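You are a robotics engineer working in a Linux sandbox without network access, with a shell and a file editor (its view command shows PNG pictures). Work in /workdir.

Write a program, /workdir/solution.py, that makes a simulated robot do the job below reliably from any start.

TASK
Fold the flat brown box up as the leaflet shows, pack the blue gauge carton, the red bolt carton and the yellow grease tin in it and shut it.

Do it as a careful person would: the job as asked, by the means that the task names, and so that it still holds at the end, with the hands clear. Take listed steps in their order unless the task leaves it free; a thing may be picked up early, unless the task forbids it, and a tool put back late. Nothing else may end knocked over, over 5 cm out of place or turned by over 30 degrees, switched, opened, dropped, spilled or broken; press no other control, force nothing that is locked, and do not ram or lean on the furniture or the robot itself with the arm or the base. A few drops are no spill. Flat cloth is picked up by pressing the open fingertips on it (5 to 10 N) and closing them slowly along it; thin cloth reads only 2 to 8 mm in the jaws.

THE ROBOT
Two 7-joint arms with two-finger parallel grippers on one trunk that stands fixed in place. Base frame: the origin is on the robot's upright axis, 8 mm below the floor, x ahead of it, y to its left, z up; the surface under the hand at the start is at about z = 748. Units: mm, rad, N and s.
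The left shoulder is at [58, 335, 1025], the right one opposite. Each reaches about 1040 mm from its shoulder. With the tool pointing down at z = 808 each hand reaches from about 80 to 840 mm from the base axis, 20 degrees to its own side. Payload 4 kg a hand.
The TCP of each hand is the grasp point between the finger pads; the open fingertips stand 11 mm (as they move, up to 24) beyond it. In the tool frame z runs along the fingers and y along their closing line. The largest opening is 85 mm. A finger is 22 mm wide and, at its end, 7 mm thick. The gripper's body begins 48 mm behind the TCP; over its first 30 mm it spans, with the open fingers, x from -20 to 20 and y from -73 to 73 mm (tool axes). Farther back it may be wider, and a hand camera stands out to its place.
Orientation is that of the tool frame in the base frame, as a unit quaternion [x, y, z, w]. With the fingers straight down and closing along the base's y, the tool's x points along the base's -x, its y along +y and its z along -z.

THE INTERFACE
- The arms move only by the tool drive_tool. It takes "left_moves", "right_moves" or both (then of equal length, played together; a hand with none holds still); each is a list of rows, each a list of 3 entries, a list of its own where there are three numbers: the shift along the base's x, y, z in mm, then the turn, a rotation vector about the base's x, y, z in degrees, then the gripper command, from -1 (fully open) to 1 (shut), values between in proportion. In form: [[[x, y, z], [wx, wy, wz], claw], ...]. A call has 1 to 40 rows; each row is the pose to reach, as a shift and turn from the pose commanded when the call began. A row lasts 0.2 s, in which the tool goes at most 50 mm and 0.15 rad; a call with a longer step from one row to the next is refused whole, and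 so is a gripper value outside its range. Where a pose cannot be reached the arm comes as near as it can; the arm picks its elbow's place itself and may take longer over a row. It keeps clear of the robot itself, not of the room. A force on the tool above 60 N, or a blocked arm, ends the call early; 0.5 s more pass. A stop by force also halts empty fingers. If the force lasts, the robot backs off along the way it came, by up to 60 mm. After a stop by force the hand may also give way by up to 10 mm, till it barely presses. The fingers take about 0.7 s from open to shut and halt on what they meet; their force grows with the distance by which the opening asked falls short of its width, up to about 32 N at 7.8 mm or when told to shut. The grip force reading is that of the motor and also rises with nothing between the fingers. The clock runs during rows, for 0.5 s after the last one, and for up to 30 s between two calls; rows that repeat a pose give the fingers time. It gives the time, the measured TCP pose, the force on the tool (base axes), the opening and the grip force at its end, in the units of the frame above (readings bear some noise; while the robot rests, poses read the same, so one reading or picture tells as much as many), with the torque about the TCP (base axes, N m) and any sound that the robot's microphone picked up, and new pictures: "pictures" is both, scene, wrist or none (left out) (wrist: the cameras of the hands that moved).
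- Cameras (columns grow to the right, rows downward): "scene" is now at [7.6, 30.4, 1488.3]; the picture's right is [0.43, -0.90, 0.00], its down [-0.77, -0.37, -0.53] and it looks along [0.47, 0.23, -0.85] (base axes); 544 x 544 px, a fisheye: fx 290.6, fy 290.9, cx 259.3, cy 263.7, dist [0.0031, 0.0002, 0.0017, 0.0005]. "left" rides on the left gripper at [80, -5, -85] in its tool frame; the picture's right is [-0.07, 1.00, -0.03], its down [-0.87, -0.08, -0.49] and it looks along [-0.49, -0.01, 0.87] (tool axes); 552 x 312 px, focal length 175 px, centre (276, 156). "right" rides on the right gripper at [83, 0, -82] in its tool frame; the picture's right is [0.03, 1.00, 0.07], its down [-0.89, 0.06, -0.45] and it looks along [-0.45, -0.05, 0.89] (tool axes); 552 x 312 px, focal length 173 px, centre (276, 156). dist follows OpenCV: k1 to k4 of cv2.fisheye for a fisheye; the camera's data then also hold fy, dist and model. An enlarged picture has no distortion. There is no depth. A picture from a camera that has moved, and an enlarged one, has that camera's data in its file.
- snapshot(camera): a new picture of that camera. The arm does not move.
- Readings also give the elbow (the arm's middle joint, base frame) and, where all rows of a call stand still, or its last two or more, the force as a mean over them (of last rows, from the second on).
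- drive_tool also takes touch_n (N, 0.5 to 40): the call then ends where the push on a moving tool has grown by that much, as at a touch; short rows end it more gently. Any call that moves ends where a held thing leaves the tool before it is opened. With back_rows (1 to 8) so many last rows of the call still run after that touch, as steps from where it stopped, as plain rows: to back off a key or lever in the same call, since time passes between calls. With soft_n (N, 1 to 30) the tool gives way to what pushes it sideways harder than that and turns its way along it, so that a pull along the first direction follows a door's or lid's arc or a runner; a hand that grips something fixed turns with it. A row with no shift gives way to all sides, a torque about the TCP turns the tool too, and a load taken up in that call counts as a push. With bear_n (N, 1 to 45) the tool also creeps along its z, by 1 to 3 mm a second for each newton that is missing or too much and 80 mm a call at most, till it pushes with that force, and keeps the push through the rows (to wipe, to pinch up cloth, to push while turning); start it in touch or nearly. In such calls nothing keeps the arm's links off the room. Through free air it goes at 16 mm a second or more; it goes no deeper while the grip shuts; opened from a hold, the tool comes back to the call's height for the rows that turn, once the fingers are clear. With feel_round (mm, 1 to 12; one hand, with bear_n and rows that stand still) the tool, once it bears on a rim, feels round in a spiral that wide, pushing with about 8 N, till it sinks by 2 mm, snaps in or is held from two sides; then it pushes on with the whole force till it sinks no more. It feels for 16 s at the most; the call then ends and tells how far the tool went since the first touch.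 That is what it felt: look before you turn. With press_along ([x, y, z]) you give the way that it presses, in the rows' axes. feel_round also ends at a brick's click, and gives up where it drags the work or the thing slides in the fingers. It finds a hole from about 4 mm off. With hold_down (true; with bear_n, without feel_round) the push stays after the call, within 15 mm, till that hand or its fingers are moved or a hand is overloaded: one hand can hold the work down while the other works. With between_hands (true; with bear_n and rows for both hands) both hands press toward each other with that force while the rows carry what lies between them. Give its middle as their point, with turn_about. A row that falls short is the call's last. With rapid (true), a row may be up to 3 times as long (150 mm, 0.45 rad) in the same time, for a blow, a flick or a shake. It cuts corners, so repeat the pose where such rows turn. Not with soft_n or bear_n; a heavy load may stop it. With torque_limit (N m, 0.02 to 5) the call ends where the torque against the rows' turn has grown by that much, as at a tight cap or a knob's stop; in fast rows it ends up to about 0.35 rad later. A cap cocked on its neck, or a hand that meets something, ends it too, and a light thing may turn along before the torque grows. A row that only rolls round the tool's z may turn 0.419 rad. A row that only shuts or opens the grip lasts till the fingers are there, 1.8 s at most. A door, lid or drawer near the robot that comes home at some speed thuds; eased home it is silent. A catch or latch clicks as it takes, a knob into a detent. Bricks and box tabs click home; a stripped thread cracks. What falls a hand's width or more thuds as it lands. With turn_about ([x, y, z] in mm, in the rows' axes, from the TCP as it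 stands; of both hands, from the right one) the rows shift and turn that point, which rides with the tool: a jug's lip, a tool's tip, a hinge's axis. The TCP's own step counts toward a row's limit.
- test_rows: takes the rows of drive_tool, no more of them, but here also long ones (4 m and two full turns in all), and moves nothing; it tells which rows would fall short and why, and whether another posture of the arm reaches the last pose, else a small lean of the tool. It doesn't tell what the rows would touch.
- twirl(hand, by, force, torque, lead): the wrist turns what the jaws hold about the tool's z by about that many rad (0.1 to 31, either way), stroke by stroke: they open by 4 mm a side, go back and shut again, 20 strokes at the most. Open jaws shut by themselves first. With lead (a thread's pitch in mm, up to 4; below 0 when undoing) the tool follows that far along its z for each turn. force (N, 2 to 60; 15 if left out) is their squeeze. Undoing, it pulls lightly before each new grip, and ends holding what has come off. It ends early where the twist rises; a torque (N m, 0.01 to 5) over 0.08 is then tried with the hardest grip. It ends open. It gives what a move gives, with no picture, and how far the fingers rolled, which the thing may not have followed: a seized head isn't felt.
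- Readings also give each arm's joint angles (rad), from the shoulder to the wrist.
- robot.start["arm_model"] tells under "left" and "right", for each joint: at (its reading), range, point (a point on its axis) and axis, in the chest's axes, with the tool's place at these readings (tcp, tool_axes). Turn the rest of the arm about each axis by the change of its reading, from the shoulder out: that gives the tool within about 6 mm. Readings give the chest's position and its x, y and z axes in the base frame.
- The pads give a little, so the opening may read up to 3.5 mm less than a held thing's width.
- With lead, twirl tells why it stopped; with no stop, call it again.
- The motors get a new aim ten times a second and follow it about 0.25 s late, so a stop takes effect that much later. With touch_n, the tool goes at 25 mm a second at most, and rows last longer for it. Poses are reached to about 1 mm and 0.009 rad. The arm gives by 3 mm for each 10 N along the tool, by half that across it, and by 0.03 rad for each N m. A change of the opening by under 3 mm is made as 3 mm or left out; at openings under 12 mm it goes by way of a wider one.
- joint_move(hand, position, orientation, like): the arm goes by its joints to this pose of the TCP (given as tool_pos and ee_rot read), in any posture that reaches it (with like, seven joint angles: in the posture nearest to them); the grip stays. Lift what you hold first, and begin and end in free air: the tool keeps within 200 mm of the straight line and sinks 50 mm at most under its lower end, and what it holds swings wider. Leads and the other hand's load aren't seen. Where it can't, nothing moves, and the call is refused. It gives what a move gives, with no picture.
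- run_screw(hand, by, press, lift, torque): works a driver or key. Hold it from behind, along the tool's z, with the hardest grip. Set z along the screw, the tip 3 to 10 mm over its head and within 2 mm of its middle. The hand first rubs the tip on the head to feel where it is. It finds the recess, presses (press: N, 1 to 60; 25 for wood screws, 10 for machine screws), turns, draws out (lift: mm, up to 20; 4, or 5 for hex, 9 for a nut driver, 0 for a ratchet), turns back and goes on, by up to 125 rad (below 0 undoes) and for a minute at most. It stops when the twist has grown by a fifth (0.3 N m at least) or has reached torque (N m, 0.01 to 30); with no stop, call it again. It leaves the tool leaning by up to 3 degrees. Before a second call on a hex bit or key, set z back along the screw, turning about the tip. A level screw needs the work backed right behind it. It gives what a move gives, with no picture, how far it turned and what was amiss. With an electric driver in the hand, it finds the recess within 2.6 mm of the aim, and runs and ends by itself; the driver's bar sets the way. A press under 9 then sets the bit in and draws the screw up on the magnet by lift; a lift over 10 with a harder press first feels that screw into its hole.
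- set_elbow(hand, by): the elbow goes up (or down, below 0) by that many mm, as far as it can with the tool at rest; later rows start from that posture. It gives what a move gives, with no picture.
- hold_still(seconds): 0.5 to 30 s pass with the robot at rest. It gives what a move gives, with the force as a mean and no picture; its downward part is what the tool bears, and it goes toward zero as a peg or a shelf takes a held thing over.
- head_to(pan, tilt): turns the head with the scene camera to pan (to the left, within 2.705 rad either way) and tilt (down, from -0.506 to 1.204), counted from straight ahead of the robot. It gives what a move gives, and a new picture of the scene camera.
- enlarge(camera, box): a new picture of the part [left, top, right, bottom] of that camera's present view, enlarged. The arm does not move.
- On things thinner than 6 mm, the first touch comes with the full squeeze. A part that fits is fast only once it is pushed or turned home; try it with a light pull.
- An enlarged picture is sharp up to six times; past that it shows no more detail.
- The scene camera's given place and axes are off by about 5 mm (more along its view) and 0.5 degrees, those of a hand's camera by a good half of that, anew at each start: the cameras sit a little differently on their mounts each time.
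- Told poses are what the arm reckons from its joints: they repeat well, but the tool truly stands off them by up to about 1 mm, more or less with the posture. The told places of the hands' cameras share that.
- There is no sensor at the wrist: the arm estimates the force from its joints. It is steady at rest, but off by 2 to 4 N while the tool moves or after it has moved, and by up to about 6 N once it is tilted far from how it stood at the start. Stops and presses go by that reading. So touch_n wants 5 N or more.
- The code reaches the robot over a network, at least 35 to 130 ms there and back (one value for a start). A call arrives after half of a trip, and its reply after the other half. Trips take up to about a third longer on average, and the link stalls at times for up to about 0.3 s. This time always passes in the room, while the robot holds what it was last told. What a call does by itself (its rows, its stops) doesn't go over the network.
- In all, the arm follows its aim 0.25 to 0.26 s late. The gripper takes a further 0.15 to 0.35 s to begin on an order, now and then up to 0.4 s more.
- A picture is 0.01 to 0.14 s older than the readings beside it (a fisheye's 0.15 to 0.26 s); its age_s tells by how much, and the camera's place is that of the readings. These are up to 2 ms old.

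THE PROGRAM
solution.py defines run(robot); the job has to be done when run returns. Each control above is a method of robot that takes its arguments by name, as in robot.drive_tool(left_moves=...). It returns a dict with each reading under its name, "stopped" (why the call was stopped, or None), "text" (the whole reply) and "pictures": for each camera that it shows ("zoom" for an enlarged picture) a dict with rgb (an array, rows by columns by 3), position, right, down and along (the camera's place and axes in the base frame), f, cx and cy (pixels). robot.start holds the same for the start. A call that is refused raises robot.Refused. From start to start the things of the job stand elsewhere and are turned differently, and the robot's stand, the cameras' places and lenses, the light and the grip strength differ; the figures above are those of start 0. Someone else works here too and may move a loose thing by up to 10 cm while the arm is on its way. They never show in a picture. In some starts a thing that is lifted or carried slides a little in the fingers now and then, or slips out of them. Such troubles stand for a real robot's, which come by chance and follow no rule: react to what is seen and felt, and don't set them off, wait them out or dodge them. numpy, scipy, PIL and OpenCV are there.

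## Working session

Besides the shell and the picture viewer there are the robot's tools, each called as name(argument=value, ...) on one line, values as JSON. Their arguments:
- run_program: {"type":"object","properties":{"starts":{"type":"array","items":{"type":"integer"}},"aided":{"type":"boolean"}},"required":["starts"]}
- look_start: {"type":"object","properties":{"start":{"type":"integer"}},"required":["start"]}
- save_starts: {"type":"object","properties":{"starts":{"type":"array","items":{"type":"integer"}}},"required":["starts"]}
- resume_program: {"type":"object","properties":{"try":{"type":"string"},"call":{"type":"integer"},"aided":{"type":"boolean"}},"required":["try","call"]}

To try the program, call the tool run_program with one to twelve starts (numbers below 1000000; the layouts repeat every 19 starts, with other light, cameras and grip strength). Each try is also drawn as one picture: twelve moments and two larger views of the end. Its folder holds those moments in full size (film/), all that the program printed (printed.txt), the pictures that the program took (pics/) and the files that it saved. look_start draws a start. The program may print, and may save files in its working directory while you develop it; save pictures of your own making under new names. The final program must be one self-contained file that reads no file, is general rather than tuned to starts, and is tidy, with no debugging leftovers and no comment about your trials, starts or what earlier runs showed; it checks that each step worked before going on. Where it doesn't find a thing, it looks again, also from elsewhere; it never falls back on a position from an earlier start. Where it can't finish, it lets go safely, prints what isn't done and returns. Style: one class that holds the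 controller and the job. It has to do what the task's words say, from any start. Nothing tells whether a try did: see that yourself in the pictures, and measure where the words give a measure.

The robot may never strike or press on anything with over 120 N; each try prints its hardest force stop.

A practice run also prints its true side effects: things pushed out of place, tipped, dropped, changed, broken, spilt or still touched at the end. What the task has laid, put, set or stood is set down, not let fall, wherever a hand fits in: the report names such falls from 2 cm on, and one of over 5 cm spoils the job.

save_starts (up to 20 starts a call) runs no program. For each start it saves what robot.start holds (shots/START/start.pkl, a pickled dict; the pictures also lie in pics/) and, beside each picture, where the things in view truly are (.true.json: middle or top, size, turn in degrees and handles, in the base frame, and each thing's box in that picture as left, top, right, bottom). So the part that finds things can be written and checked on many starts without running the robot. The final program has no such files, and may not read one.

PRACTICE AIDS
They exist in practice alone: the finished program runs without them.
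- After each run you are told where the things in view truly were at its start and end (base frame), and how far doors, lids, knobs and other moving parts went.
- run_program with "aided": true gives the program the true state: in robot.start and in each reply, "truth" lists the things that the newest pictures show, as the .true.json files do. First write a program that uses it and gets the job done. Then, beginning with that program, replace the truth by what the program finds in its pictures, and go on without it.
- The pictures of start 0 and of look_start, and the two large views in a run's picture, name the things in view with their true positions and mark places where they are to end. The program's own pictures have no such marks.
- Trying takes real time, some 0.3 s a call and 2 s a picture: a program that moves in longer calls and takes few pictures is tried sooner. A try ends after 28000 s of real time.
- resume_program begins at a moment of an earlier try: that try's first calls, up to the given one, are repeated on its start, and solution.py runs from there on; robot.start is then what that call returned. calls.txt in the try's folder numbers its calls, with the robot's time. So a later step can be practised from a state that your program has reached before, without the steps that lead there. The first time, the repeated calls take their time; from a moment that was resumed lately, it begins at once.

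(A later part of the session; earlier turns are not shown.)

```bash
        """Slides the blank under open fingertips; the first touch also gives the bench's height."""
        hand = "left" if self.pose[1] + goal[1] > 0 else "right"
        swing = wrap(goal[3] - self.pose[3])
        azimuth = heading(goal[:3] - SHOULDERS[hand]) - swing / 2
        rotation = self.waypoint((self.pose[:3], attitude(azimuth)), 85)[1]
        self.fly(hand, ((0, 10, 35), rotation, 85), 190)
        if not self.move(hand, [((0, 10, -25), rotation, 85)], 12, touch_n=6):
            raise RuntimeError("the blank was not felt")
        self.pose[2] += self.tip(hand)[2] - BOARD + 0.4
        self.move(hand, [((0, 10, -4), rotation, 85)], 15)
        start, end = (self.to_base((0, 60, 0), pose)[:2] for pose in (self.pose, goal))
        way = []
        for part in np.linspace(0, 1, 12):
            place = start + part * (end - start) - polar(50, self.pose[3] + part * swing + 90)
            way.append(self.waypoint((np.append(place, self.aim[hand][0][2]), attitude(azimuth + part * swing)), 85))
        self.move(hand, way, 40)
        self.pose = np.array([*goal[:2], self.pose[2], goal[3]])

    def lay_out(self):
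        goal = self.choose_place(self.find_blank())

        def arrived():
            for hand in SHOULDERS:
                self.park(hand)
            self.track()
            return np.linalg.norm((self.pose - goal)[:2]) < 20 and abs(wrap(self.pose[3] - goal[3])) < 5

        self.ensure("slide the blank into place", lambda _: self.slide_blank(goal), arrived)
        self.calibrate()

    def calibrate(self):
        """Sets the cameras right on the blank: a hand camera's error cancels between opposite views."""
        fits = {}
        for hand in SHOULDERS:
            for azimuth in (0, 180):
                self.fly(hand, ((0, 50, 190), attitude(azimuth), 85), 190)
                pose = self.fit_pose(self.look_from(hand), self.pose, (0, 1, 2, 3))[0]
                fits[hand, azimuth] = pose, self.measured(hand)[1]
                self.pose = np.array([*pose[:2], self.pose[2], pose[3]])
            self.park(hand)
        mean = np.mean([pose for pose, _ in fits.values()], 0)
        self.pose = np.array([*mean[:2], self.pose[2], mean[3]])
        for (hand, _), (pose, rotation) in fits.items():
            self.hand_error[hand] += rotation.T @ (self.pose - pose)[:3] / 2
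        view = self.look()
        guess = self.search_box(view, self.pose[:3], (40, 40), [self.pose[3]])[0]
        seen = self.fit_pose(view, guess, (0, 1, 2, 3))[0]
        rotation = turn(self.pose[3] - seen[3])
        self.scene_error = rotation, self.pose[:3] - rotation @ seen[:3]

    # ------------------------------------------------------------------ folding

    @staticmethod
    def across(crease, outward, azimuth):
        """A maker of waypoints in the upright plane across a crease.

        It takes a point as (outward from the crease, up), the wrist's outward lean and the opening.
        The outer finger's pad is put at that point, or else the place that far inward from it.
        """
        def at(point, lean, opening, inward=0.0):
            out, up = np.asarray(point) - polar(opening / 2 - inward, -lean)
            return np.append(crease + polar(out, outward), up), attitude(azimuth, lean, outward), opening
        return at

    @staticmethod
    def behind(angle, lean, radius, length):
        """Where a leaning pad's end has to be to hold a panel of that length at an angle."""
        face = polar(BOARD / 2, angle - 90) + (0, BOARD / 2)
        if angle + lean >= 90:
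            return face + polar(radius, angle)
        return face + polar(length, angle) - polar(length - radius, 90 - lean)

    def pry(self, hand, crease, outward, azimuth, length, squeeze):
        """Lifts a flat panel by pressing a pad on its cut edge, so that it stays a finger's way open."""
        at = self.across(np.array(crease, float), outward, azimuth)
        self.fly(hand, at((length - 20, 9), 3.5, 85))
        self.move(hand, [at((length + 10, 8), 3.5, 85), at((length + 8, 4), 3.5, 85)], 50)
        self.touch(hand, [at((length + 8, -4), 3.5, 85)], 5)
        level = np.clip((self.tip(hand) - at((0, 0), 3.5, 85)[0])[2] - 0.5, -2, 1)
        if not self.touch(hand, [at((length + 6, level), 3.5, 85), at((length - 12, level), 3.5, 85)]):
            raise RuntimeError("the panel's edge was not felt")
        error = (self.tip(hand) - at((length, 0), 3.5, 85)[0])[:2] @ polar(1, outward)
        at = self.across(crease + polar(np.clip(error, -4, 3), outward), outward, azimuth)

        def arc(radius, angle):
            return at(polar(radius, angle) + (0, level), 3.5, 85)

        self.move(hand, [arc(length - squeeze, 0)], 25)
        self.move(hand, [arc(length - squeeze, angle) for angle in [*range(5, 60, 5)] + [60] * 6], 25)
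        self.move(hand, [arc(length + extra, angle) for extra, angle in ((-4, 50), (0, 40), (5, 28), (10, 22))], 50)
        return at

    def crease(self, hand, at, length, angle, seconds):
        """Folds a panel that stands open over to an angle, holds it there and lets it spring back."""
        def push(to, radius):
            return at(self.behind(to, 15, radius, length), 15, 40)

        self.move(hand, [at((length + 10, 4), 15, 40)] * 3 + [at((length - 2, 4), 15, 40)], 50)
        self.move(hand, [push(to, length - 10) for to in [*range(30, angle, 8), angle]], 40)
        if seconds:
            self.wait(seconds)
        self.move(hand, [push(to, length - 9) for to in range(angle - 25, int(0.4 * angle), -15)]
                  + [at((85 - 0.4 * angle, 80), 5, 40)], 100)

    def fold_panel(self, name, crease, outward, length, angle, least):
        """Folds a side or wing far enough over that it springs back to about upright."""
        hand = self.lid_hand

        def fold(attempt):
            if self.folds[name] < 15:
                at = self.pry(hand, crease, outward, 90, length, 4.5 + attempt)
            else:
                at = self.across(np.array(crease), outward, 90)
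                self.fly(hand, at((length + 10, 25), 15, 40))
            self.crease(hand, at, length, angle + 6 * (self.folds[name] > 60), 15)

        def standing():
            self.park(hand)
            return self.fit_fold(self.look(), name) >= least

        self.ensure(f"fold the {name}", fold, standing, 4)

    def fold_ear(self, side, end):
        """Sweeps an ear inward with the shut fingers, past square."""
        hand, name = self.lid_hand if end == "back" else self.front_hand, f"{side} {end} ear"

        def sweep(_):
            way = [((SIDES[side] * (86 - 42 * sin + 15 * cos), ENDS[end] * (EAR_Y + 42 * cos + 13 * sin), 24), attitude(0), 0)
                   for cos, sin in (polar(1, angle) for angle in range(-20, 141, 10))]
            self.fly(hand, way[0], 80)
            self.move(hand, way, 60)
            self.wait(5)
            self.move(hand, way[:7:-2], 100)

        def folded():
            self.park(hand)
            return self.fit_fold(self.look(), name) >= 62

        self.ensure(f"fold the {name} in", sweep, folded)

    def raise_sides(self):
        self.hold(self.front_hand, -25, attitude(0, 40, -90))
        for side, sign in SIDES.items():
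            self.track()
            self.fold_panel(f"{side} side", (sign * SIDE_X, 30), 90 - 90 * sign, WALL, 146, 76)

    def fold_ears(self):
        self.track()
        for side in SIDES:
            self.fold_ear(side, "back")
        self.park(self.front_hand)
        self.track()
        self.hold(self.lid_hand, 50, attitude(0, 30, 90))
        self.track()
        for side in SIDES:
            self.fold_ear(side, "front")

    @staticmethod
    def on_inner_wall(front, top, inner, radius):
        """A point on the inner wall's outside, across the front crease, at these three fold angles."""
        slope = front + top + inner
        return (polar(WALL, front) + polar(RIM, front + top) + polar(radius, slope)
                + polar(BOARD / 2, slope - 90) + (0, BOARD / 2))

    def curl_front(self):
        """Lifts the front panels off the bench, so that a finger gets under them."""
        hand = self.front_hand
        at = self.pry(hand, (0, INNER_Y), -90, 0, INNER, 5)

        def under(folds, radius, lap=0):
            return at(self.on_inner_wall(*folds, radius) - polar(lap, 75) - (WALL + RIM, 0), 15, 40)

        self.move(hand, [at((INNER + 12, 5), 15, 40)] * 3 + [at((INNER + 2, 5), 15, 40)], 50)
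        self.move(hand, [under(folds, INNER, 11) for folds in ((4, 10, 14), (10, 13, 16), (20, 17, 19), (30, 22, 22))]
                  + [under((40, 28, 28), 33), under((48, 34, 34), 30)] + [under((58, 42, 42), 27)] * 6, 30)
        self.move(hand, [under((46, 33, 33), 40), at((26, 75), 15, 40), at((36, 110), 15, 40)])

    def roll_front(self):
        """The outer finger stands the front wall up while the inner one rolls the rest over the ears."""
        hand, at = self.front_hand, self.across(np.array([0, -END_Y]), -90, 0)
        self.fly(hand, at((100, 47), 40, 35, 42))
        self.move(hand, [at(self.on_inner_wall(25, 19, 19, 22), 40, 35, 42), at(self.on_inner_wall(45, 22, 22, 20), 40, 50, 57),
                         at((12, 66), 40, 50, 57), at((40, 28), 40, 50), at((25, 30), 40, 50)], 40)
        for out, up, lean, opening in ((12, 36, 40, 50), (3, 38, 40, 50), (3, 37, 30, 45), (3, 35, 20, 42), (3, 32, 10, 39),
                                       (3, 26, 0, 33), (2, 17, 0, 22), (1.5, 14, 0, 14), (1, 14, 0, 9), (-1, 14, 0, 5)):
            self.move(hand, [at((out, up), lean, opening)], 20)

    def lock_front(self):
        """Pinches the double wall together and presses it down until both tabs have clicked."""
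        hand = self.front_hand

        def astride(height, opening):
            return (0, -END_Y + RIM / 2, height), attitude(0), opening

        self.move(hand, [self.here(hand, opening=25)] * 3 + [astride(18, 25)] + [astride(18, 0)] * 4, 30)
        thickness = self.reading[f"{hand}_gripper_width"]
        self.move(hand, [astride(18, 25)] * 3 + [astride(70, 25)] + [astride(70, 0)] * 2)
        if not 7 < thickness < 12:
            raise RuntimeError("the inner wall does not lie against the front wall")
        for x in (0, 44, -44):
            self.fly(hand, ((x, -67, 57), attitude(0), 0), 60)
            self.touch(hand, [((x, -67, 44), attitude(0), 0)])
            for depth in (10, 3, 3):
                self.move(hand, [self.here(hand, (0, 0, -depth))], 10)
                if self.sounds.count("click") >= 2:
                    return

    def fold_front(self):
        def fold(attempt):
            if self.folds["front wall"] < 10:
                self.curl_front()
            self.roll_front()
            self.lock_front()

        def locked():
            self.park(self.front_hand)
            return self.sounds.count("click") >= 2

        self.track()
        self.sounds = []
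        self.ensure("lock the front wall", fold, locked, 1)
        self.folds.update({name: 90 for name in PANELS if "front" in name or "side" in name})
        self.folds.update({"wall top": 86, "inner wall": 94})

    def raise_back(self):
        """Pulls the back wall up by the flap, then lays the lid down again, which tips the tray up."""
        hand = self.lid_hand

        def carrying(back, lid, flap):
            out, up = polar(WALL, back) + polar(LID, back + lid) + polar(17, flap)
            return (0, END_Y + out, up + BOARD / 2), attitude(0, 90 - flap, 90), 0

        def has_flap():
            return 1.5 < self.reading[f"{hand}_gripper_width"] < 5

        def take_flap(attempt):
            self.move(hand, [self.here(hand, opening=25)])
            at = self.pry(hand, (0, FLAP_Y), 90, 0, FLAP, 4.5 + attempt)
            self.move(hand, [at((50, 7), 30, 25)] * 3 + [at((33, 7), 30, 25)], 50)
            self.move(hand, [at(np.maximum(self.behind(angle, 30, 17, FLAP), (0, 7)), 30, 25) for angle in (40, 50, 60)], 40)
            self.move(hand, [carrying(0, 0, 60)] * 4, 15)

        self.park(hand)
        self.track()
        self.hold(self.front_hand, 10, attitude(-90, 27, -90))
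        self.track()
        self.ensure("take the lid by its flap", take_flap, has_flap)
        self.move(hand, [carrying(back, min(back, 15), max(60, back + 12)) for back in range(0, 91, 6)], 80)
        self.wait(8)
        self.move(hand, [carrying(back, max(0, back - 66) / 2, max(60, back + 12)) for back in range(84, 47, -6)], 80)
        self.release_hold()
        self.move(self.front_hand, [self.here(self.front_hand, shift) for shift in ((0, -10, 40), (0, -70, 140))])
        self.move(hand, [carrying(back, 0, 60) for back in range(42, -1, -6)], 80)
        if not has_flap():
            raise RuntimeError("the flap slipped out of the fingers")
        self.folds.update({"back wall": 35, "lid": 7, "flap": 45})
        self.lying = "lid"

    def fold_lid_parts(self):
        """The flap is creased only lightly: its spring is what keeps the lid shut."""
        hand, holder = self.lid_hand, self.front_hand
        self.hold(holder, 150, attitude(0, 30, -90), 170)
        self.move(hand, [self.here(hand, opening=20)])
        self.crease(hand, self.across(np.array([0, FLAP_Y]), 90, 0), FLAP, 100, 0)
        self.park(hand)
        for side, sign in SIDES.items():
            self.track()
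            self.fold_panel(f"{side} wing", (sign * WING_X, 205), 90 - 90 * sign, WING, 162, 87)
        self.holder = None
        rotation = self.here(holder)[1]
        self.move(holder, [((0, *(polar(78, angle) + (END_Y, 8))), rotation, 0) for angle in range(0, 71, 10)]
                  + [((0, 90, 170), rotation, 0)], 40)
        self.aim[holder] = self.measured(holder)
        self.lying = "floor"
        self.park(holder)

E
cat > src/p4_pack.py <<'E'
    # ------------------------------------------------------------------ packing

    def survey(self):
        """Where the articles lie that are not yet packed; looks closer where one is not seen."""
        wanted, found = [name for name in ARTICLES if name not in self.packed], {}
        for shift, half in (((60, 0, 0), 130), ((80, 220, 0), 100), ((80, -220, 0), 100)):
            if len(found) < len(wanted):
                view = self.look(WORK_AREA + shift, half)
                seen = {name: self.find_article(view, name) for name in wanted}
                found = {**{name: article for name, article in seen.items() if article}, **found}
        return found

    def plan_grip(self, name, articles):
        """The best way to take an article: (cost, hand, azimuth in the base frame, lean, width)."""
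        article, options = articles[name], []
        is_round = name.endswith("tin")
        for twist in range(0, 360, 15 if is_round else 90):
            azimuth = twist if is_round else article["heading"] + twist
            lengthwise = not is_round and twist % 180 == 90
            width = article["length" if lengthwise else "width"]
            room = 20
            for other in (articles[key] for key in articles if key != name):
                corners = [polar(x, azimuth) + polar(s * (width / 2 + y), azimuth + 90)
                           for x in (-16, 0, 12) for y in (6, 20) for s in (1, -1)]
                corners = (corners + (article["middle"] - other["middle"])[:2]) @ turn(other["heading"])[:2, :2]
                room = min(room, (np.abs(corners) - (other["length"] / 2, other["width"] / 2)).max(1).min())
            for hand, shoulder in SHOULDERS.items():
                for lean in (10, 17, 24, 31, 38):
                    wrist = article["middle"] + (0, 0, 9) - 310 * attitude(azimuth, lean, azimuth + 180)[:, 2]
                    stretch = np.linalg.norm(wrist - shoulder)
                    wound = abs(wrap(azimuth - heading(article["middle"] - shoulder)))
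                    if stretch < 722:
                        cost = (stretch / 150 + lean / 12 + wound / 150 + 4 * (lengthwise or lean > 25)
                                + max(0, 6 - room) / 2 + 20 * (room < 0))
                        options.append((cost, hand, azimuth, lean, width))
        return min(options, default=None)

    def grip_gently(self, hand, width):
        """Closes a little farther each time until the pads just hold: a full grip crushes a carton."""
        opening = min(width + 3, 81)
        while opening > width - 7:
            self.set_jaws(hand, opening + 4, opening)
            force = self.reading[f"{hand}_gripper_force"]
            blocked = self.reading[f"{hand}_gripper_width"] - opening
            if force > 4.4 or (force > 2.5 and blocked > 0.95):
                return
            opening -= 0.3 if force > 2 or blocked > 0.7 else 0.55
        raise RuntimeError("the fingers closed on nothing")

    def set_jaws(self, hand, *openings):
        rows = [[[0, 0, 0], [0, 0, 0], float(max(1 - opening / 42.5, -1))] for opening in openings for _ in range(3)]
        self.call("drive_tool", **{f"{hand}_moves": rows})
        self.opening[hand] = min(openings[-1], 85)

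    def pick_up(self, name, articles):
        """Checks the article's place from just above it, then grips it. Returns the grip."""
        for _ in range(4):
            grip = self.plan_grip(name, articles)
            if not grip:
                raise RuntimeError(f"the {name} is out of reach")
            _, hand, azimuth, lean, width = grip
            self.park("left" if hand == "right" else "right")
            rotation = self.waypoint((self.pose[:3], attitude(azimuth, lean, azimuth + 180)), 0)[1]
            before, opening = articles[name], min(width + 13, 85)
            self.fly(hand, (self.to_box(before["middle"]) + (0, 0, 50), rotation, 85), 190 if self.tip(hand)[2] > 100 else 70)
            articles[name] = article = self.find_article(self.look_from(hand), name)
            if not article:
                raise RuntimeError(f"the {name} is not where it was")
            turned = 0 if name.endswith("tin") else wrap(article["heading"] - before["heading"], 180)
            if np.linalg.norm(article["middle"] - before["middle"]) < 10 and abs(turned) < 8:
                break
        else:
            raise RuntimeError(f"the {name} does not stay in place")
        width = article["length" if width > before["width"] else "width"]
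        rotation, place = turn(self.mirror * turned) @ rotation, self.to_box(article["middle"])
        self.move(hand, [(place + (0, 0, 34), rotation, opening)] * 3, 60)
        low = 5 + 11 * np.sin(np.radians(lean))
        if self.move(hand, [(place + (0, 0, low), rotation, opening)], 15, touch_n=6) and self.tip(hand)[2] > low + 4:
            raise RuntimeError("a finger came down on something")
        self.grip_gently(hand, width)
        return hand, lean > 25 or width > article["width"]

    def set_down(self, hand, height):
        """Lowers the held article until it stands, lets go and lifts the hand."""
        place, rotation, opening = self.here(hand)
        self.move(hand, [((*place[:2], height + 5), rotation, opening)], 60)
        self.touch(hand, [((*place[:2], height - 1.5), rotation, opening)], 5)
        self.set_jaws(hand, opening + 7)
        self.move(hand, [self.here(hand, (0, 0, 55))], 80)

    def free_spot(self, name, articles):
        """A bare place beside the tray's far wall, for taking an article anew."""
        others = [self.to_box(articles[key]["middle"])[:2] for key in articles if key != name]
        spots = [np.array([x, y]) for x in (145, 170, 195) for y in range(-120, 121, 20)]
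        return max(spots, key=lambda spot: min([np.linalg.norm(spot - other) for other in others] + [105])
                   - 0.3 * spot[0] - 0.02 * np.linalg.norm(spot - self.to_box(articles[name]["middle"])[:2]))

    def pack_article(self, name, articles):
        hand, awkward = self.pick_up(name, articles)
        start, rotation, opening = self.here(hand)
        if awkward:
            spot = self.free_spot(name, articles)
            radial = heading(spot - self.to_box(SHOULDERS[hand])[:2])
            long_side = heading(self.axes().T @ np.append(polar(1, articles[name]["heading"]), 0))
            rotation = turn(np.clip(wrap(radial - long_side, 180), -50, 50)) @ rotation
            self.fly(hand, ((*spot, start[2] + 27), rotation, opening), start[2] + 27)
            self.set_down(hand, start[2])
            return
        *slot, azimuth = SLOTS[name]
        rotation = turn(azimuth - heading(rotation[:, 0])) @ rotation
        height = start[2] + 58
        if start[1] > 60:  # round the open lid
            self.fly(hand, ((np.sign(start[0]) * 175, 40, height), rotation, opening), height)
        self.fly(hand, ((*slot, height), rotation, opening), height)
        self.set_down(hand, start[2] + BOARD)

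    def in_tray(self, view, name):
        """Whether the article's colour shows on the tray's floor, clear of where the lid's parts go."""
        weights, threshold, (length, width) = ARTICLES[name]
        floor = self.plane((0, 5, BOARD + ARTICLE_HEIGHT), (70, 60), 2)
        coloured = self.sample(view, view["tone"], self.to_base(floor))[..., :2] @ weights > threshold
        return 4 * coloured.sum() > 0.4 * length * width

    def pack(self):
        for _ in range(12):
            for hand in SHOULDERS:
                self.park(hand)
            view = self.track()
            self.packed = [name for name in ARTICLES if self.in_tray(view, name)]
            if len(self.packed) == len(ARTICLES):
                return
            articles = self.survey()
            grips = {name: self.plan_grip(name, articles) for name in ARTICLES if name in articles}
            ready = sorted((name for name in grips if grips[name]), key=lambda name: grips[name][0] > 20)
            if not ready:
                continue
            try:
                self.pack_article(ready[0], articles)
            except RuntimeError as trouble:
                print(f"pack the {ready[0]}: {trouble}")
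        raise RuntimeError("not in the box: " + ", ".join(name for name in ARTICLES if name not in self.packed))

    # ------------------------------------------------------------------ shutting

    def astride_lid(self, slope, gap=0):
        """The open lid hand with one pad on the lid and the other as a stop behind the back wall."""
        point = polar(70, slope) + polar(BOARD / 2, slope - 90) + (0, WALL + BOARD / 2)
        lean = np.degrees(np.arccos((BOARD / 2 + gap - point[0]) / 80))
        return self.across(np.array([0, END_Y]), 90, 0)(point, lean, 80, 80)

    def swing_lid(self):
        """Brings the lid over until its wings are inside, while the front hand holds the tray by its rim."""
        hand, helper = self.lid_hand, self.front_hand
        front, back = self.across(np.array([0, -END_Y]), -90, 0), self.across(np.array([0, END_Y]), 90, 0)

        def pushing(radius, slope, opening):
            standoff = BOARD / 2 + max(0, 7 * np.sin(np.radians(slope - 130)))
            return back(polar(radius, slope) + polar(standoff, slope - 90) + (0, WALL + BOARD / 2), 50, opening, opening + 7)

        self.fly(helper, front((-6, 56), 45, 22, 22))
        self.touch(helper, [front((-6, 42), 45, 22, 22)], 5)
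        self.move(helper, [self.here(helper, (0, 0, -6))], 10)
        self.fly(hand, back((200, 70), 50, 0, 7), 190)
        self.move(hand, [back(polar(160, angle), 50, 0, 7) for angle in range(25, 76, 10)] + [pushing(85, 90, 0)], 80)
        self.move(hand, [pushing(75, 105, 30), pushing(75, 120, 60), pushing(76, 132, 80), pushing(77, 142, 80),
                         self.astride_lid(147, 3)], 30)

    def tuck_flap(self):
        """The front hand bends the flap in behind the front wall while the lid comes down."""
        hand, helper = self.lid_hand, self.front_hand
        front = self.across(np.array([0, -END_Y]), -90, 0)

        def on_flap(slope, flap, radius):
            y, z = polar(LID, slope) + polar(radius, slope + flap) + polar(BOARD / 2, slope + flap - 90)
            return front((-(2 * END_Y + 4 + y), z + WALL + BOARD / 2), 45, 22, 29)  # the back wall yields 4 mm

        self.move(helper, [front((-3, 58), 45, 22, 22), front((35, 70), 45, 22, 29), front((35, 100), 45, 22, 29)], 60)
        self.move(hand, [self.astride_lid(153, 1), self.astride_lid(159)], 25)
        self.move(helper, [on_flap(159, flap, 28) for flap in (25, 40, 55, 70, 85, 98)], 25)
        for asked, *finger in ((165, 163, 101, 28), (169, 165, 101, 25), (171, 166, 100, 22), (173, 168, 96, 18)):
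            self.drive({hand: [self.astride_lid(asked)], helper: [on_flap(*finger)]}, 25)
        self.move(helper, [front((60, 90), 45, 22, 29)], 80)
        self.move(hand, [self.astride_lid(177, 2)] + [self.astride_lid(182, 3)] * 10, 15)
        self.move(hand, [self.astride_lid(175, 6), self.astride_lid(160, 10)], 30)

    def shut(self):
        def close(_):
            self.swing_lid()
            self.tuck_flap()

        def stays_shut():
            for hand in SHOULDERS:
                self.park(hand)
            self.wait(3)
            self.folds.update({"back wall": 88, "lid": 92, "flap": 88})
            return 86 <= self.fit_fold(self.track(), "lid") <= 98

        self.ensure("shut the lid", close, stays_shut, 1)

    # ------------------------------------------------------------------ the job

    def run(self):
        steps = [
            ("lay the blank out", self.lay_out),
            ("raise the sides", self.raise_sides),
            ("fold the ears in", self.fold_ears),
            ("roll and lock the front wall", self.fold_front),
            ("raise the back wall", self.raise_back),
            ("fold the lid's flap and wings", self.fold_lid_parts),
            ("pack the articles", self.pack),
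            ("shut the lid", self.shut),
        ]
        for index, (_, step) in enumerate(steps):
            try:
                step()
            except (RuntimeError, self.robot.Refused) as trouble:
                print(f"Gave up: {trouble}. Not done: {', '.join(name for name, _ in steps[index:])}.")
                return
        print("The box is folded, packed and shut.")


def run(robot):
    BoxPacker(robot).run()
E
python3 - <<'E'
s=open('src/p0_head.py').read()
s=s.replace("ARTICLE_HEIGHT = 20.0\n",'''ARTICLE_HEIGHT = 20.0
# Where each goes in the tray (X, Y), and the hand's azimuth there.
SLOTS = {"blue gauge carton": (-32, 14, -90), "red bolt carton": (35, 26, 0), "yellow grease tin": (32, -25, -90)}
''')
open('src/p0_head.py','w').write(s)
E
cat > dev.py <<'E'


# ---------------------------------------------------------------- development wrapper
import pickle, sys, traceback
SHORT={'left side':'Ls','right side':'Rs','left front ear':'LFe','right front ear':'RFe','left back ear':'LBe','right back ear':'RBe','front wall':'F','wall top':'T','inner wall':'I','back wall':'B','lid':'Lid','left lid wing':'Lw','right lid wing':'Rw','lid flap':'Fl'}
def log(*a):
    with open('log.txt','a') as f: f.write(' '.join(map(str,a)).replace(', ',',')+'\n')
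def print(*a): log('!',*a)
r1=lambda v: np.round(np.array(v,float),1).tolist()
def caller():
    f=sys._getframe(2)
    while f.f_code.co_name in('move','drive','touch','call','<lambda>'): f=f.f_back
    return f.f_code.co_name
class Dev(BoxPacker):
    n=0; T={}; old={}; seen=[]
    def call(s,control,**a):
        r=super().call(control,**a); s.n+=1
        s.now={t['name']:t for t in r.get('truth',[])}; s.T.update(s.now)
        x=[l for l in r['text'].split('\n') if l and not l.startswith(('left_','right_','left joints','right joints','clock','chest','head','picture','stops so')) and 'times; it' not in l and 'as was asked' not in l and control!='enlarge' and 'bear_n' not in a]
        if x: log('! TXT',s.n,caller(),' '.join(x)[:220])
        return r
    def ang(s):
        b=s.now.get('flat brown box')
        new={v:f"{s.now['flat brown box '+k]['now']:.0f}".replace('-0','0') for k,v in SHORT.items() if 'flat brown box '+k in s.now}
        if b: new['box']=f"{b['centre']},{b['yaw']},{b['tilt']}".replace('.0','')
        out=' '.join(f'{k}={v}' for k,v in new.items() if s.old.get(k,'0')!=v); s.old.update(new); return out
    def drive(s,ways,speed,**o):
        try: return super().drive(ways,speed,**o)
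        finally:
            h=list(ways)[0]; F=lambda h:np.round(s.axes().T@s.reading[h+'_ft_force']).astype(int).tolist()
            log(' ',s.n,caller(),h[0],r1(s.tip(h)),'F',F(h),F('left' if h=='right' else 'right'),'w',s.reading[h+'_gripper_width'],s.ang(),'STOP' if s.reading['stopped'] else '')
    def set_jaws(s,h,*w):
        super().set_jaws(h,*w); log(' ',s.n,'jaws',round(w[-1],2),s.reading[h+'_gripper_width'],s.reading[h+'_gripper_force'])
    def err(s,tag):
        b=s.now.get('flat brown box')
        if b and s.lying=='floor': log('*',s.n,tag,r1(s.pose[:3]+[0,0,1.5]-b['centre']),r1(wrap(s.pose[3]-b['yaw'])))
        else: log('*',s.n,tag,'at',r1(s.pose))
    def track(s):
        v=super().track(); s.err('track'); return v
    def calibrate(s):
        super().calibrate(); s.err('calib'); log('  hand',{h:r1(e) for h,e in s.hand_error.items()})
    def fit_pose(s,v,p,free=(0,1,3)):
        q,m=super().fit_pose(v,p,free); log('  fit',r1(q),round(float(m),2)); return q,m
    def fit_fold(s,v,name):
        a=super().fit_fold(v,name); far,near=('right','left') if s.mirror>0 else ('left','right')
        log('*',s.n,'fold',name,a,s.now.get('flat brown box '+name.replace('far',far).replace('near',near),{}).get('now')); return a
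    def find_article(s,v,name,level=0.):
        a=super().find_article(v,name,level); t=s.now.get(name)
        if a and t: log('*',s.n,name.split()[0],r1((a['middle']-t['centre'])[:2]),r1([a['length']-t['size'][0],a['width']-t['size'][1]]),'' if 'tin' in name else r1(wrap(a['heading']-t['yaw'],180)))
        else: log('*',s.n,name.split()[0],a and {k:r1(x) for k,x in a.items()})
        return a
    def choose_place(s,v):
        g=super().choose_place(v); log('* goal',r1(g),'from',r1(s.pose)); return g
    def pick_up(s,name,articles):
        g=s.plan_grip(name,articles); log('* grip',name,g and (g[1],r1([g[0],*g[2:]]))); return super().pick_up(name,articles)
    def state(s):
        return {k:v for k,v in s.__dict__.items() if k not in('robot','reading','now')}|{'scene':s.scene and {**s.scene,'rgb':np.zeros((544,1))}}
STEPS=['lay_out','raise_sides','fold_ears','fold_front','raise_back','fold_lid_parts','pack','shut']
def staged(name):
    def f(s):
        if STEPS.index(name)<STEPS.index(FIRST) or STEPS.index(name)>STEPS.index(LAST): return
        log('#',name,'call',s.n,'t',s.reading['clock']); open(f'state_{name}.txt','w').write(pickle.dumps(s.state()).hex()); getattr(BoxPacker,name)(s)
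    return f
for _n in STEPS: setattr(Dev,_n,staged(_n))
def run(robot):
    d=Dev(robot)
    if STATE: d.__dict__.update(pickle.loads(bytes.fromhex(STATE)))
    try: d.run()
    except Exception: log('! CRASH',traceback.format_exc()[-900:])
    log('# end',d.n,d.reading['clock'],' '.join(f'{k}={v}' for k,v in d.old.items()))
E
cat > mk.sh <<'E'
#!/bin/bash
# mk.sh final | mk.sh [last] | mk.sh RUN first [last]
cat src/p*.py > solution.py
if [ "$1" != final ]; then
  cat dev.py >> solution.py
  if [[ "$1" =~ ^[0-9] ]]; then d=$(ls -d runs/$1*); echo "FIRST='$2'; LAST='${3:-shut}'; STATE='$(cat $d/state_$2.txt)'" >> solution.py; grep "^# $2" $d/log.txt
  else echo "FIRST='lay_out'; LAST='${1:-shut}'; STATE=None" >> solution.py; fi
fi
python3 -m py_compile solution.py
E
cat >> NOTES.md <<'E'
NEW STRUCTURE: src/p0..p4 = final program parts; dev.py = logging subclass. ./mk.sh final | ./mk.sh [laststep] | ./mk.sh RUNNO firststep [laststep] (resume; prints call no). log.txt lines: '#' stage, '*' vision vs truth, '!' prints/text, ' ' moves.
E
./mk.sh; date
```

```text
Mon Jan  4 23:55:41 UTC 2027
```

run_program(starts=[0], aided=true)

```text
start 0: the program ran to its end; ended at 70 s after 23 calls; force stops 0; side effects: none; picture: runs/037_start0/film.png
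truly, at the start (base frame, mm): flat brown box middle [502.0, -74.0, 750.0], turned 54.0 degrees; blue gauge carton middle [757.0, -11.0, 759.0], turned 79.0 degrees; flat brown box inside top [501.0, -73.0, 751.0], turned 54.0 degrees; red bolt carton middle [714.0, 164.0, 757.0], turned -166.0 degrees; yellow grease tin middle [756.0, -99.0, 759.0], turned -109.0 degrees; flat brown box right lid wing middle [407.0, 114.0, 750.0], turned to 0.0 degrees (shut 90.0, open 0.0); flat brown box right back ear middle [488.0, 67.0, 750.0], turned to 0.0 degrees (shut 90.0, open 0.0); flat brown box left side middle [439.0, -159.0, 750.0], turned to 0.0 degrees (shut 90.0, open 0.0); flat brown box right side middle [564.0, 10.0, 750.0], turned to -0.0 degrees (shut 90.0, open 0.0); flat brown box lid middle [353.0, 36.0, 750.0], turned to -0.0 degrees (shut 90.0, open 0.0); flat brown box left back ear middle [363.0, -102.0, 750.0], turned to 0.0 degrees (shut 90.0, open 0.0); flat brown box left front ear middle [518.0, -216.0, 750.0], turned to -0.0 degrees (shut 90.0, open 0.0); flat brown box back wall middle [425.0, -18.0, 750.0], turned to -0.0 degrees (shut 90.0, open 0.0); flat brown box lid flap middle [284.0, 87.0, 750.0], turned to -0.0 degrees (shut 90.0, open 0.0); yellow towel middle [435.0, 496.0, 773.0], its own corners [[457.0, 509.0, 751.0], [495.0, 569.0, 765.0], [479.0, 565.0, 807.0], [421.0, 341.0, 757.0]], 23% lying open; flat brown box front wall middle [579.0, -131.0, 750.0], turned to -0.0 degrees (shut 90.0, open 0.0)
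truly, at the end (base frame, mm): flat brown box middle [478.0, -51.0, 750.0], turned 46.0 degrees; blue gauge carton middle [757.0, -11.0, 759.0], turned 79.0 degrees; flat brown box inside top [477.0, -50.0, 751.0], turned 46.0 degrees; red bolt carton middle [714.0, 164.0, 757.0], turned -166.0 degrees; yellow grease tin middle [756.0, -99.0, 759.0], turned -109.0 degrees; yellow towel middle [435.0, 496.0, 773.0], its own corners [[457.0, 509.0, 751.0], [495.0, 569.0, 765.0], [479.0, 565.0, 807.0], [421.0, 341.0, 757.0]], 23% lying open; flat brown box left front ear middle [475.0, -194.0, 750.0], turned to 0.0 degrees (shut 90.0, open 0.0); flat brown box right lid wing middle [408.0, 148.0, 750.0], turned to 0.0 degrees (shut 90.0, open 0.0); flat brown box left side middle [405.0, -127.0, 750.0], turned to 0.0 degrees (shut 90.0, open 0.0); lantern handle middle [683.0, -539.0, 895.0], turned -129.0 degrees; flat brown box lid flap middle [283.0, 137.0, 750.0], turned to -0.0 degrees (shut 90.0, open 0.0); lantern hood middle [683.0, -539.0, 850.0], turned -129.0 degrees; flat brown box inner wall middle [585.0, -155.0, 750.0], turned to -0.0 degrees (shut 90.0, open 0.0); flat brown box wall top middle [565.0, -136.0, 750.0], turned to -0.0 degrees (shut 90.0, open 0.0); orange lantern middle [665.0, -525.0, 822.0], turned -129.0 degrees; flat brown box right back ear middle [483.0, 90.0, 750.0], turned to 0.0 degrees (shut 90.0, open 0.0)
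truly, parts that move: flat brown box right lid wing turns from 90 (shut) to 0 (open) degrees: 0 at the start, 0 to 0 on the way, 0 at the end; flat brown box right back ear turns from 90 (shut) to 0 (open) degrees: 0 at the start, 0 to 0 on the way, 0 at the end; flat brown box left side turns from 90 (shut) to 0 (open) degrees: 0 at the start, 0 to 0 on the way, 0 at the end; flat brown box right side turns from 90 (shut) to 0 (open) degrees: -0 at the start, -0 to -0 on the way, 0 at the end; flat brown box lid turns from 90 (shut) to 0 (open) degrees: -0 at the start, -0 to -0 on the way, -0 at the end; flat brown box left back ear turns from 90 (shut) to 0 (open) degrees: 0 at the start, 0 to 0 on the way, 0 at the end; flat brown box left front ear turns from 90 (shut) to 0 (open) degrees: -0 at the start, -0 to -0 on the way, 0 at the end; flat brown box back wall turns from 90 (shut) to 0 (open) degrees: -0 at the start, -0 to -0 on the way, 0 at the end
```

```bash
cd /workdir && d=$(ls -d runs/* | tail -1); grep -v '^ ' $d/log.txt | cut -c1-220; tail -5 $d/log.txt | cut -c1-200
```

```text
# lay_out call 0 t 0.0
* goal [492.0,-48.0,762.9,0.0] from [502.2,-79.1,762.9,53.5]
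* 11 track [5.8,-3.2,-0.6] 0.5
! slide the blank into place: not yet done
* 17 track [5.8,-3.5,-0.5] 0.2
! slide the blank into place: not yet done
* 23 track [5.8,-4.0,-0.6] 0.1
! slide the blank into place: not yet done
! Gave up: could not slide the blank into place. Not done: lay the blank out,raise the sides,fold the ears in,roll and lock the front wall,raise the back wall,fold the lid's flap and wings,pack the articles,shut the lid.
# end 23 69.9 Ls=0 LFe=0 LBe=0 RBe=0 F=0 T=0 B=0 Lw=0 Rw=0 Fl=0 box=[478,-51,750],46,0 Rs=0 RFe=0 I=0 Lid=0
  fit [483.8,-55.0,747.9,46.1] 0.27
* 23 track [5.8,-4.0,-0.6] 0.1
! slide the blank into place: not yet done
! Gave up: could not slide the blank into place. Not done: lay the blank out,raise the sides,fold the ears in,roll and lock the front wall,raise the back wall,fold the lid's flap and wings,pack the ar
# end 23 69.9 Ls=0 LFe=0 LBe=0 RBe=0 F=0 T=0 B=0 Lw=0 Rw=0 Fl=0 box=[478,-51,750],46,0 Rs=0 RFe=0 I=0 Lid=0
```

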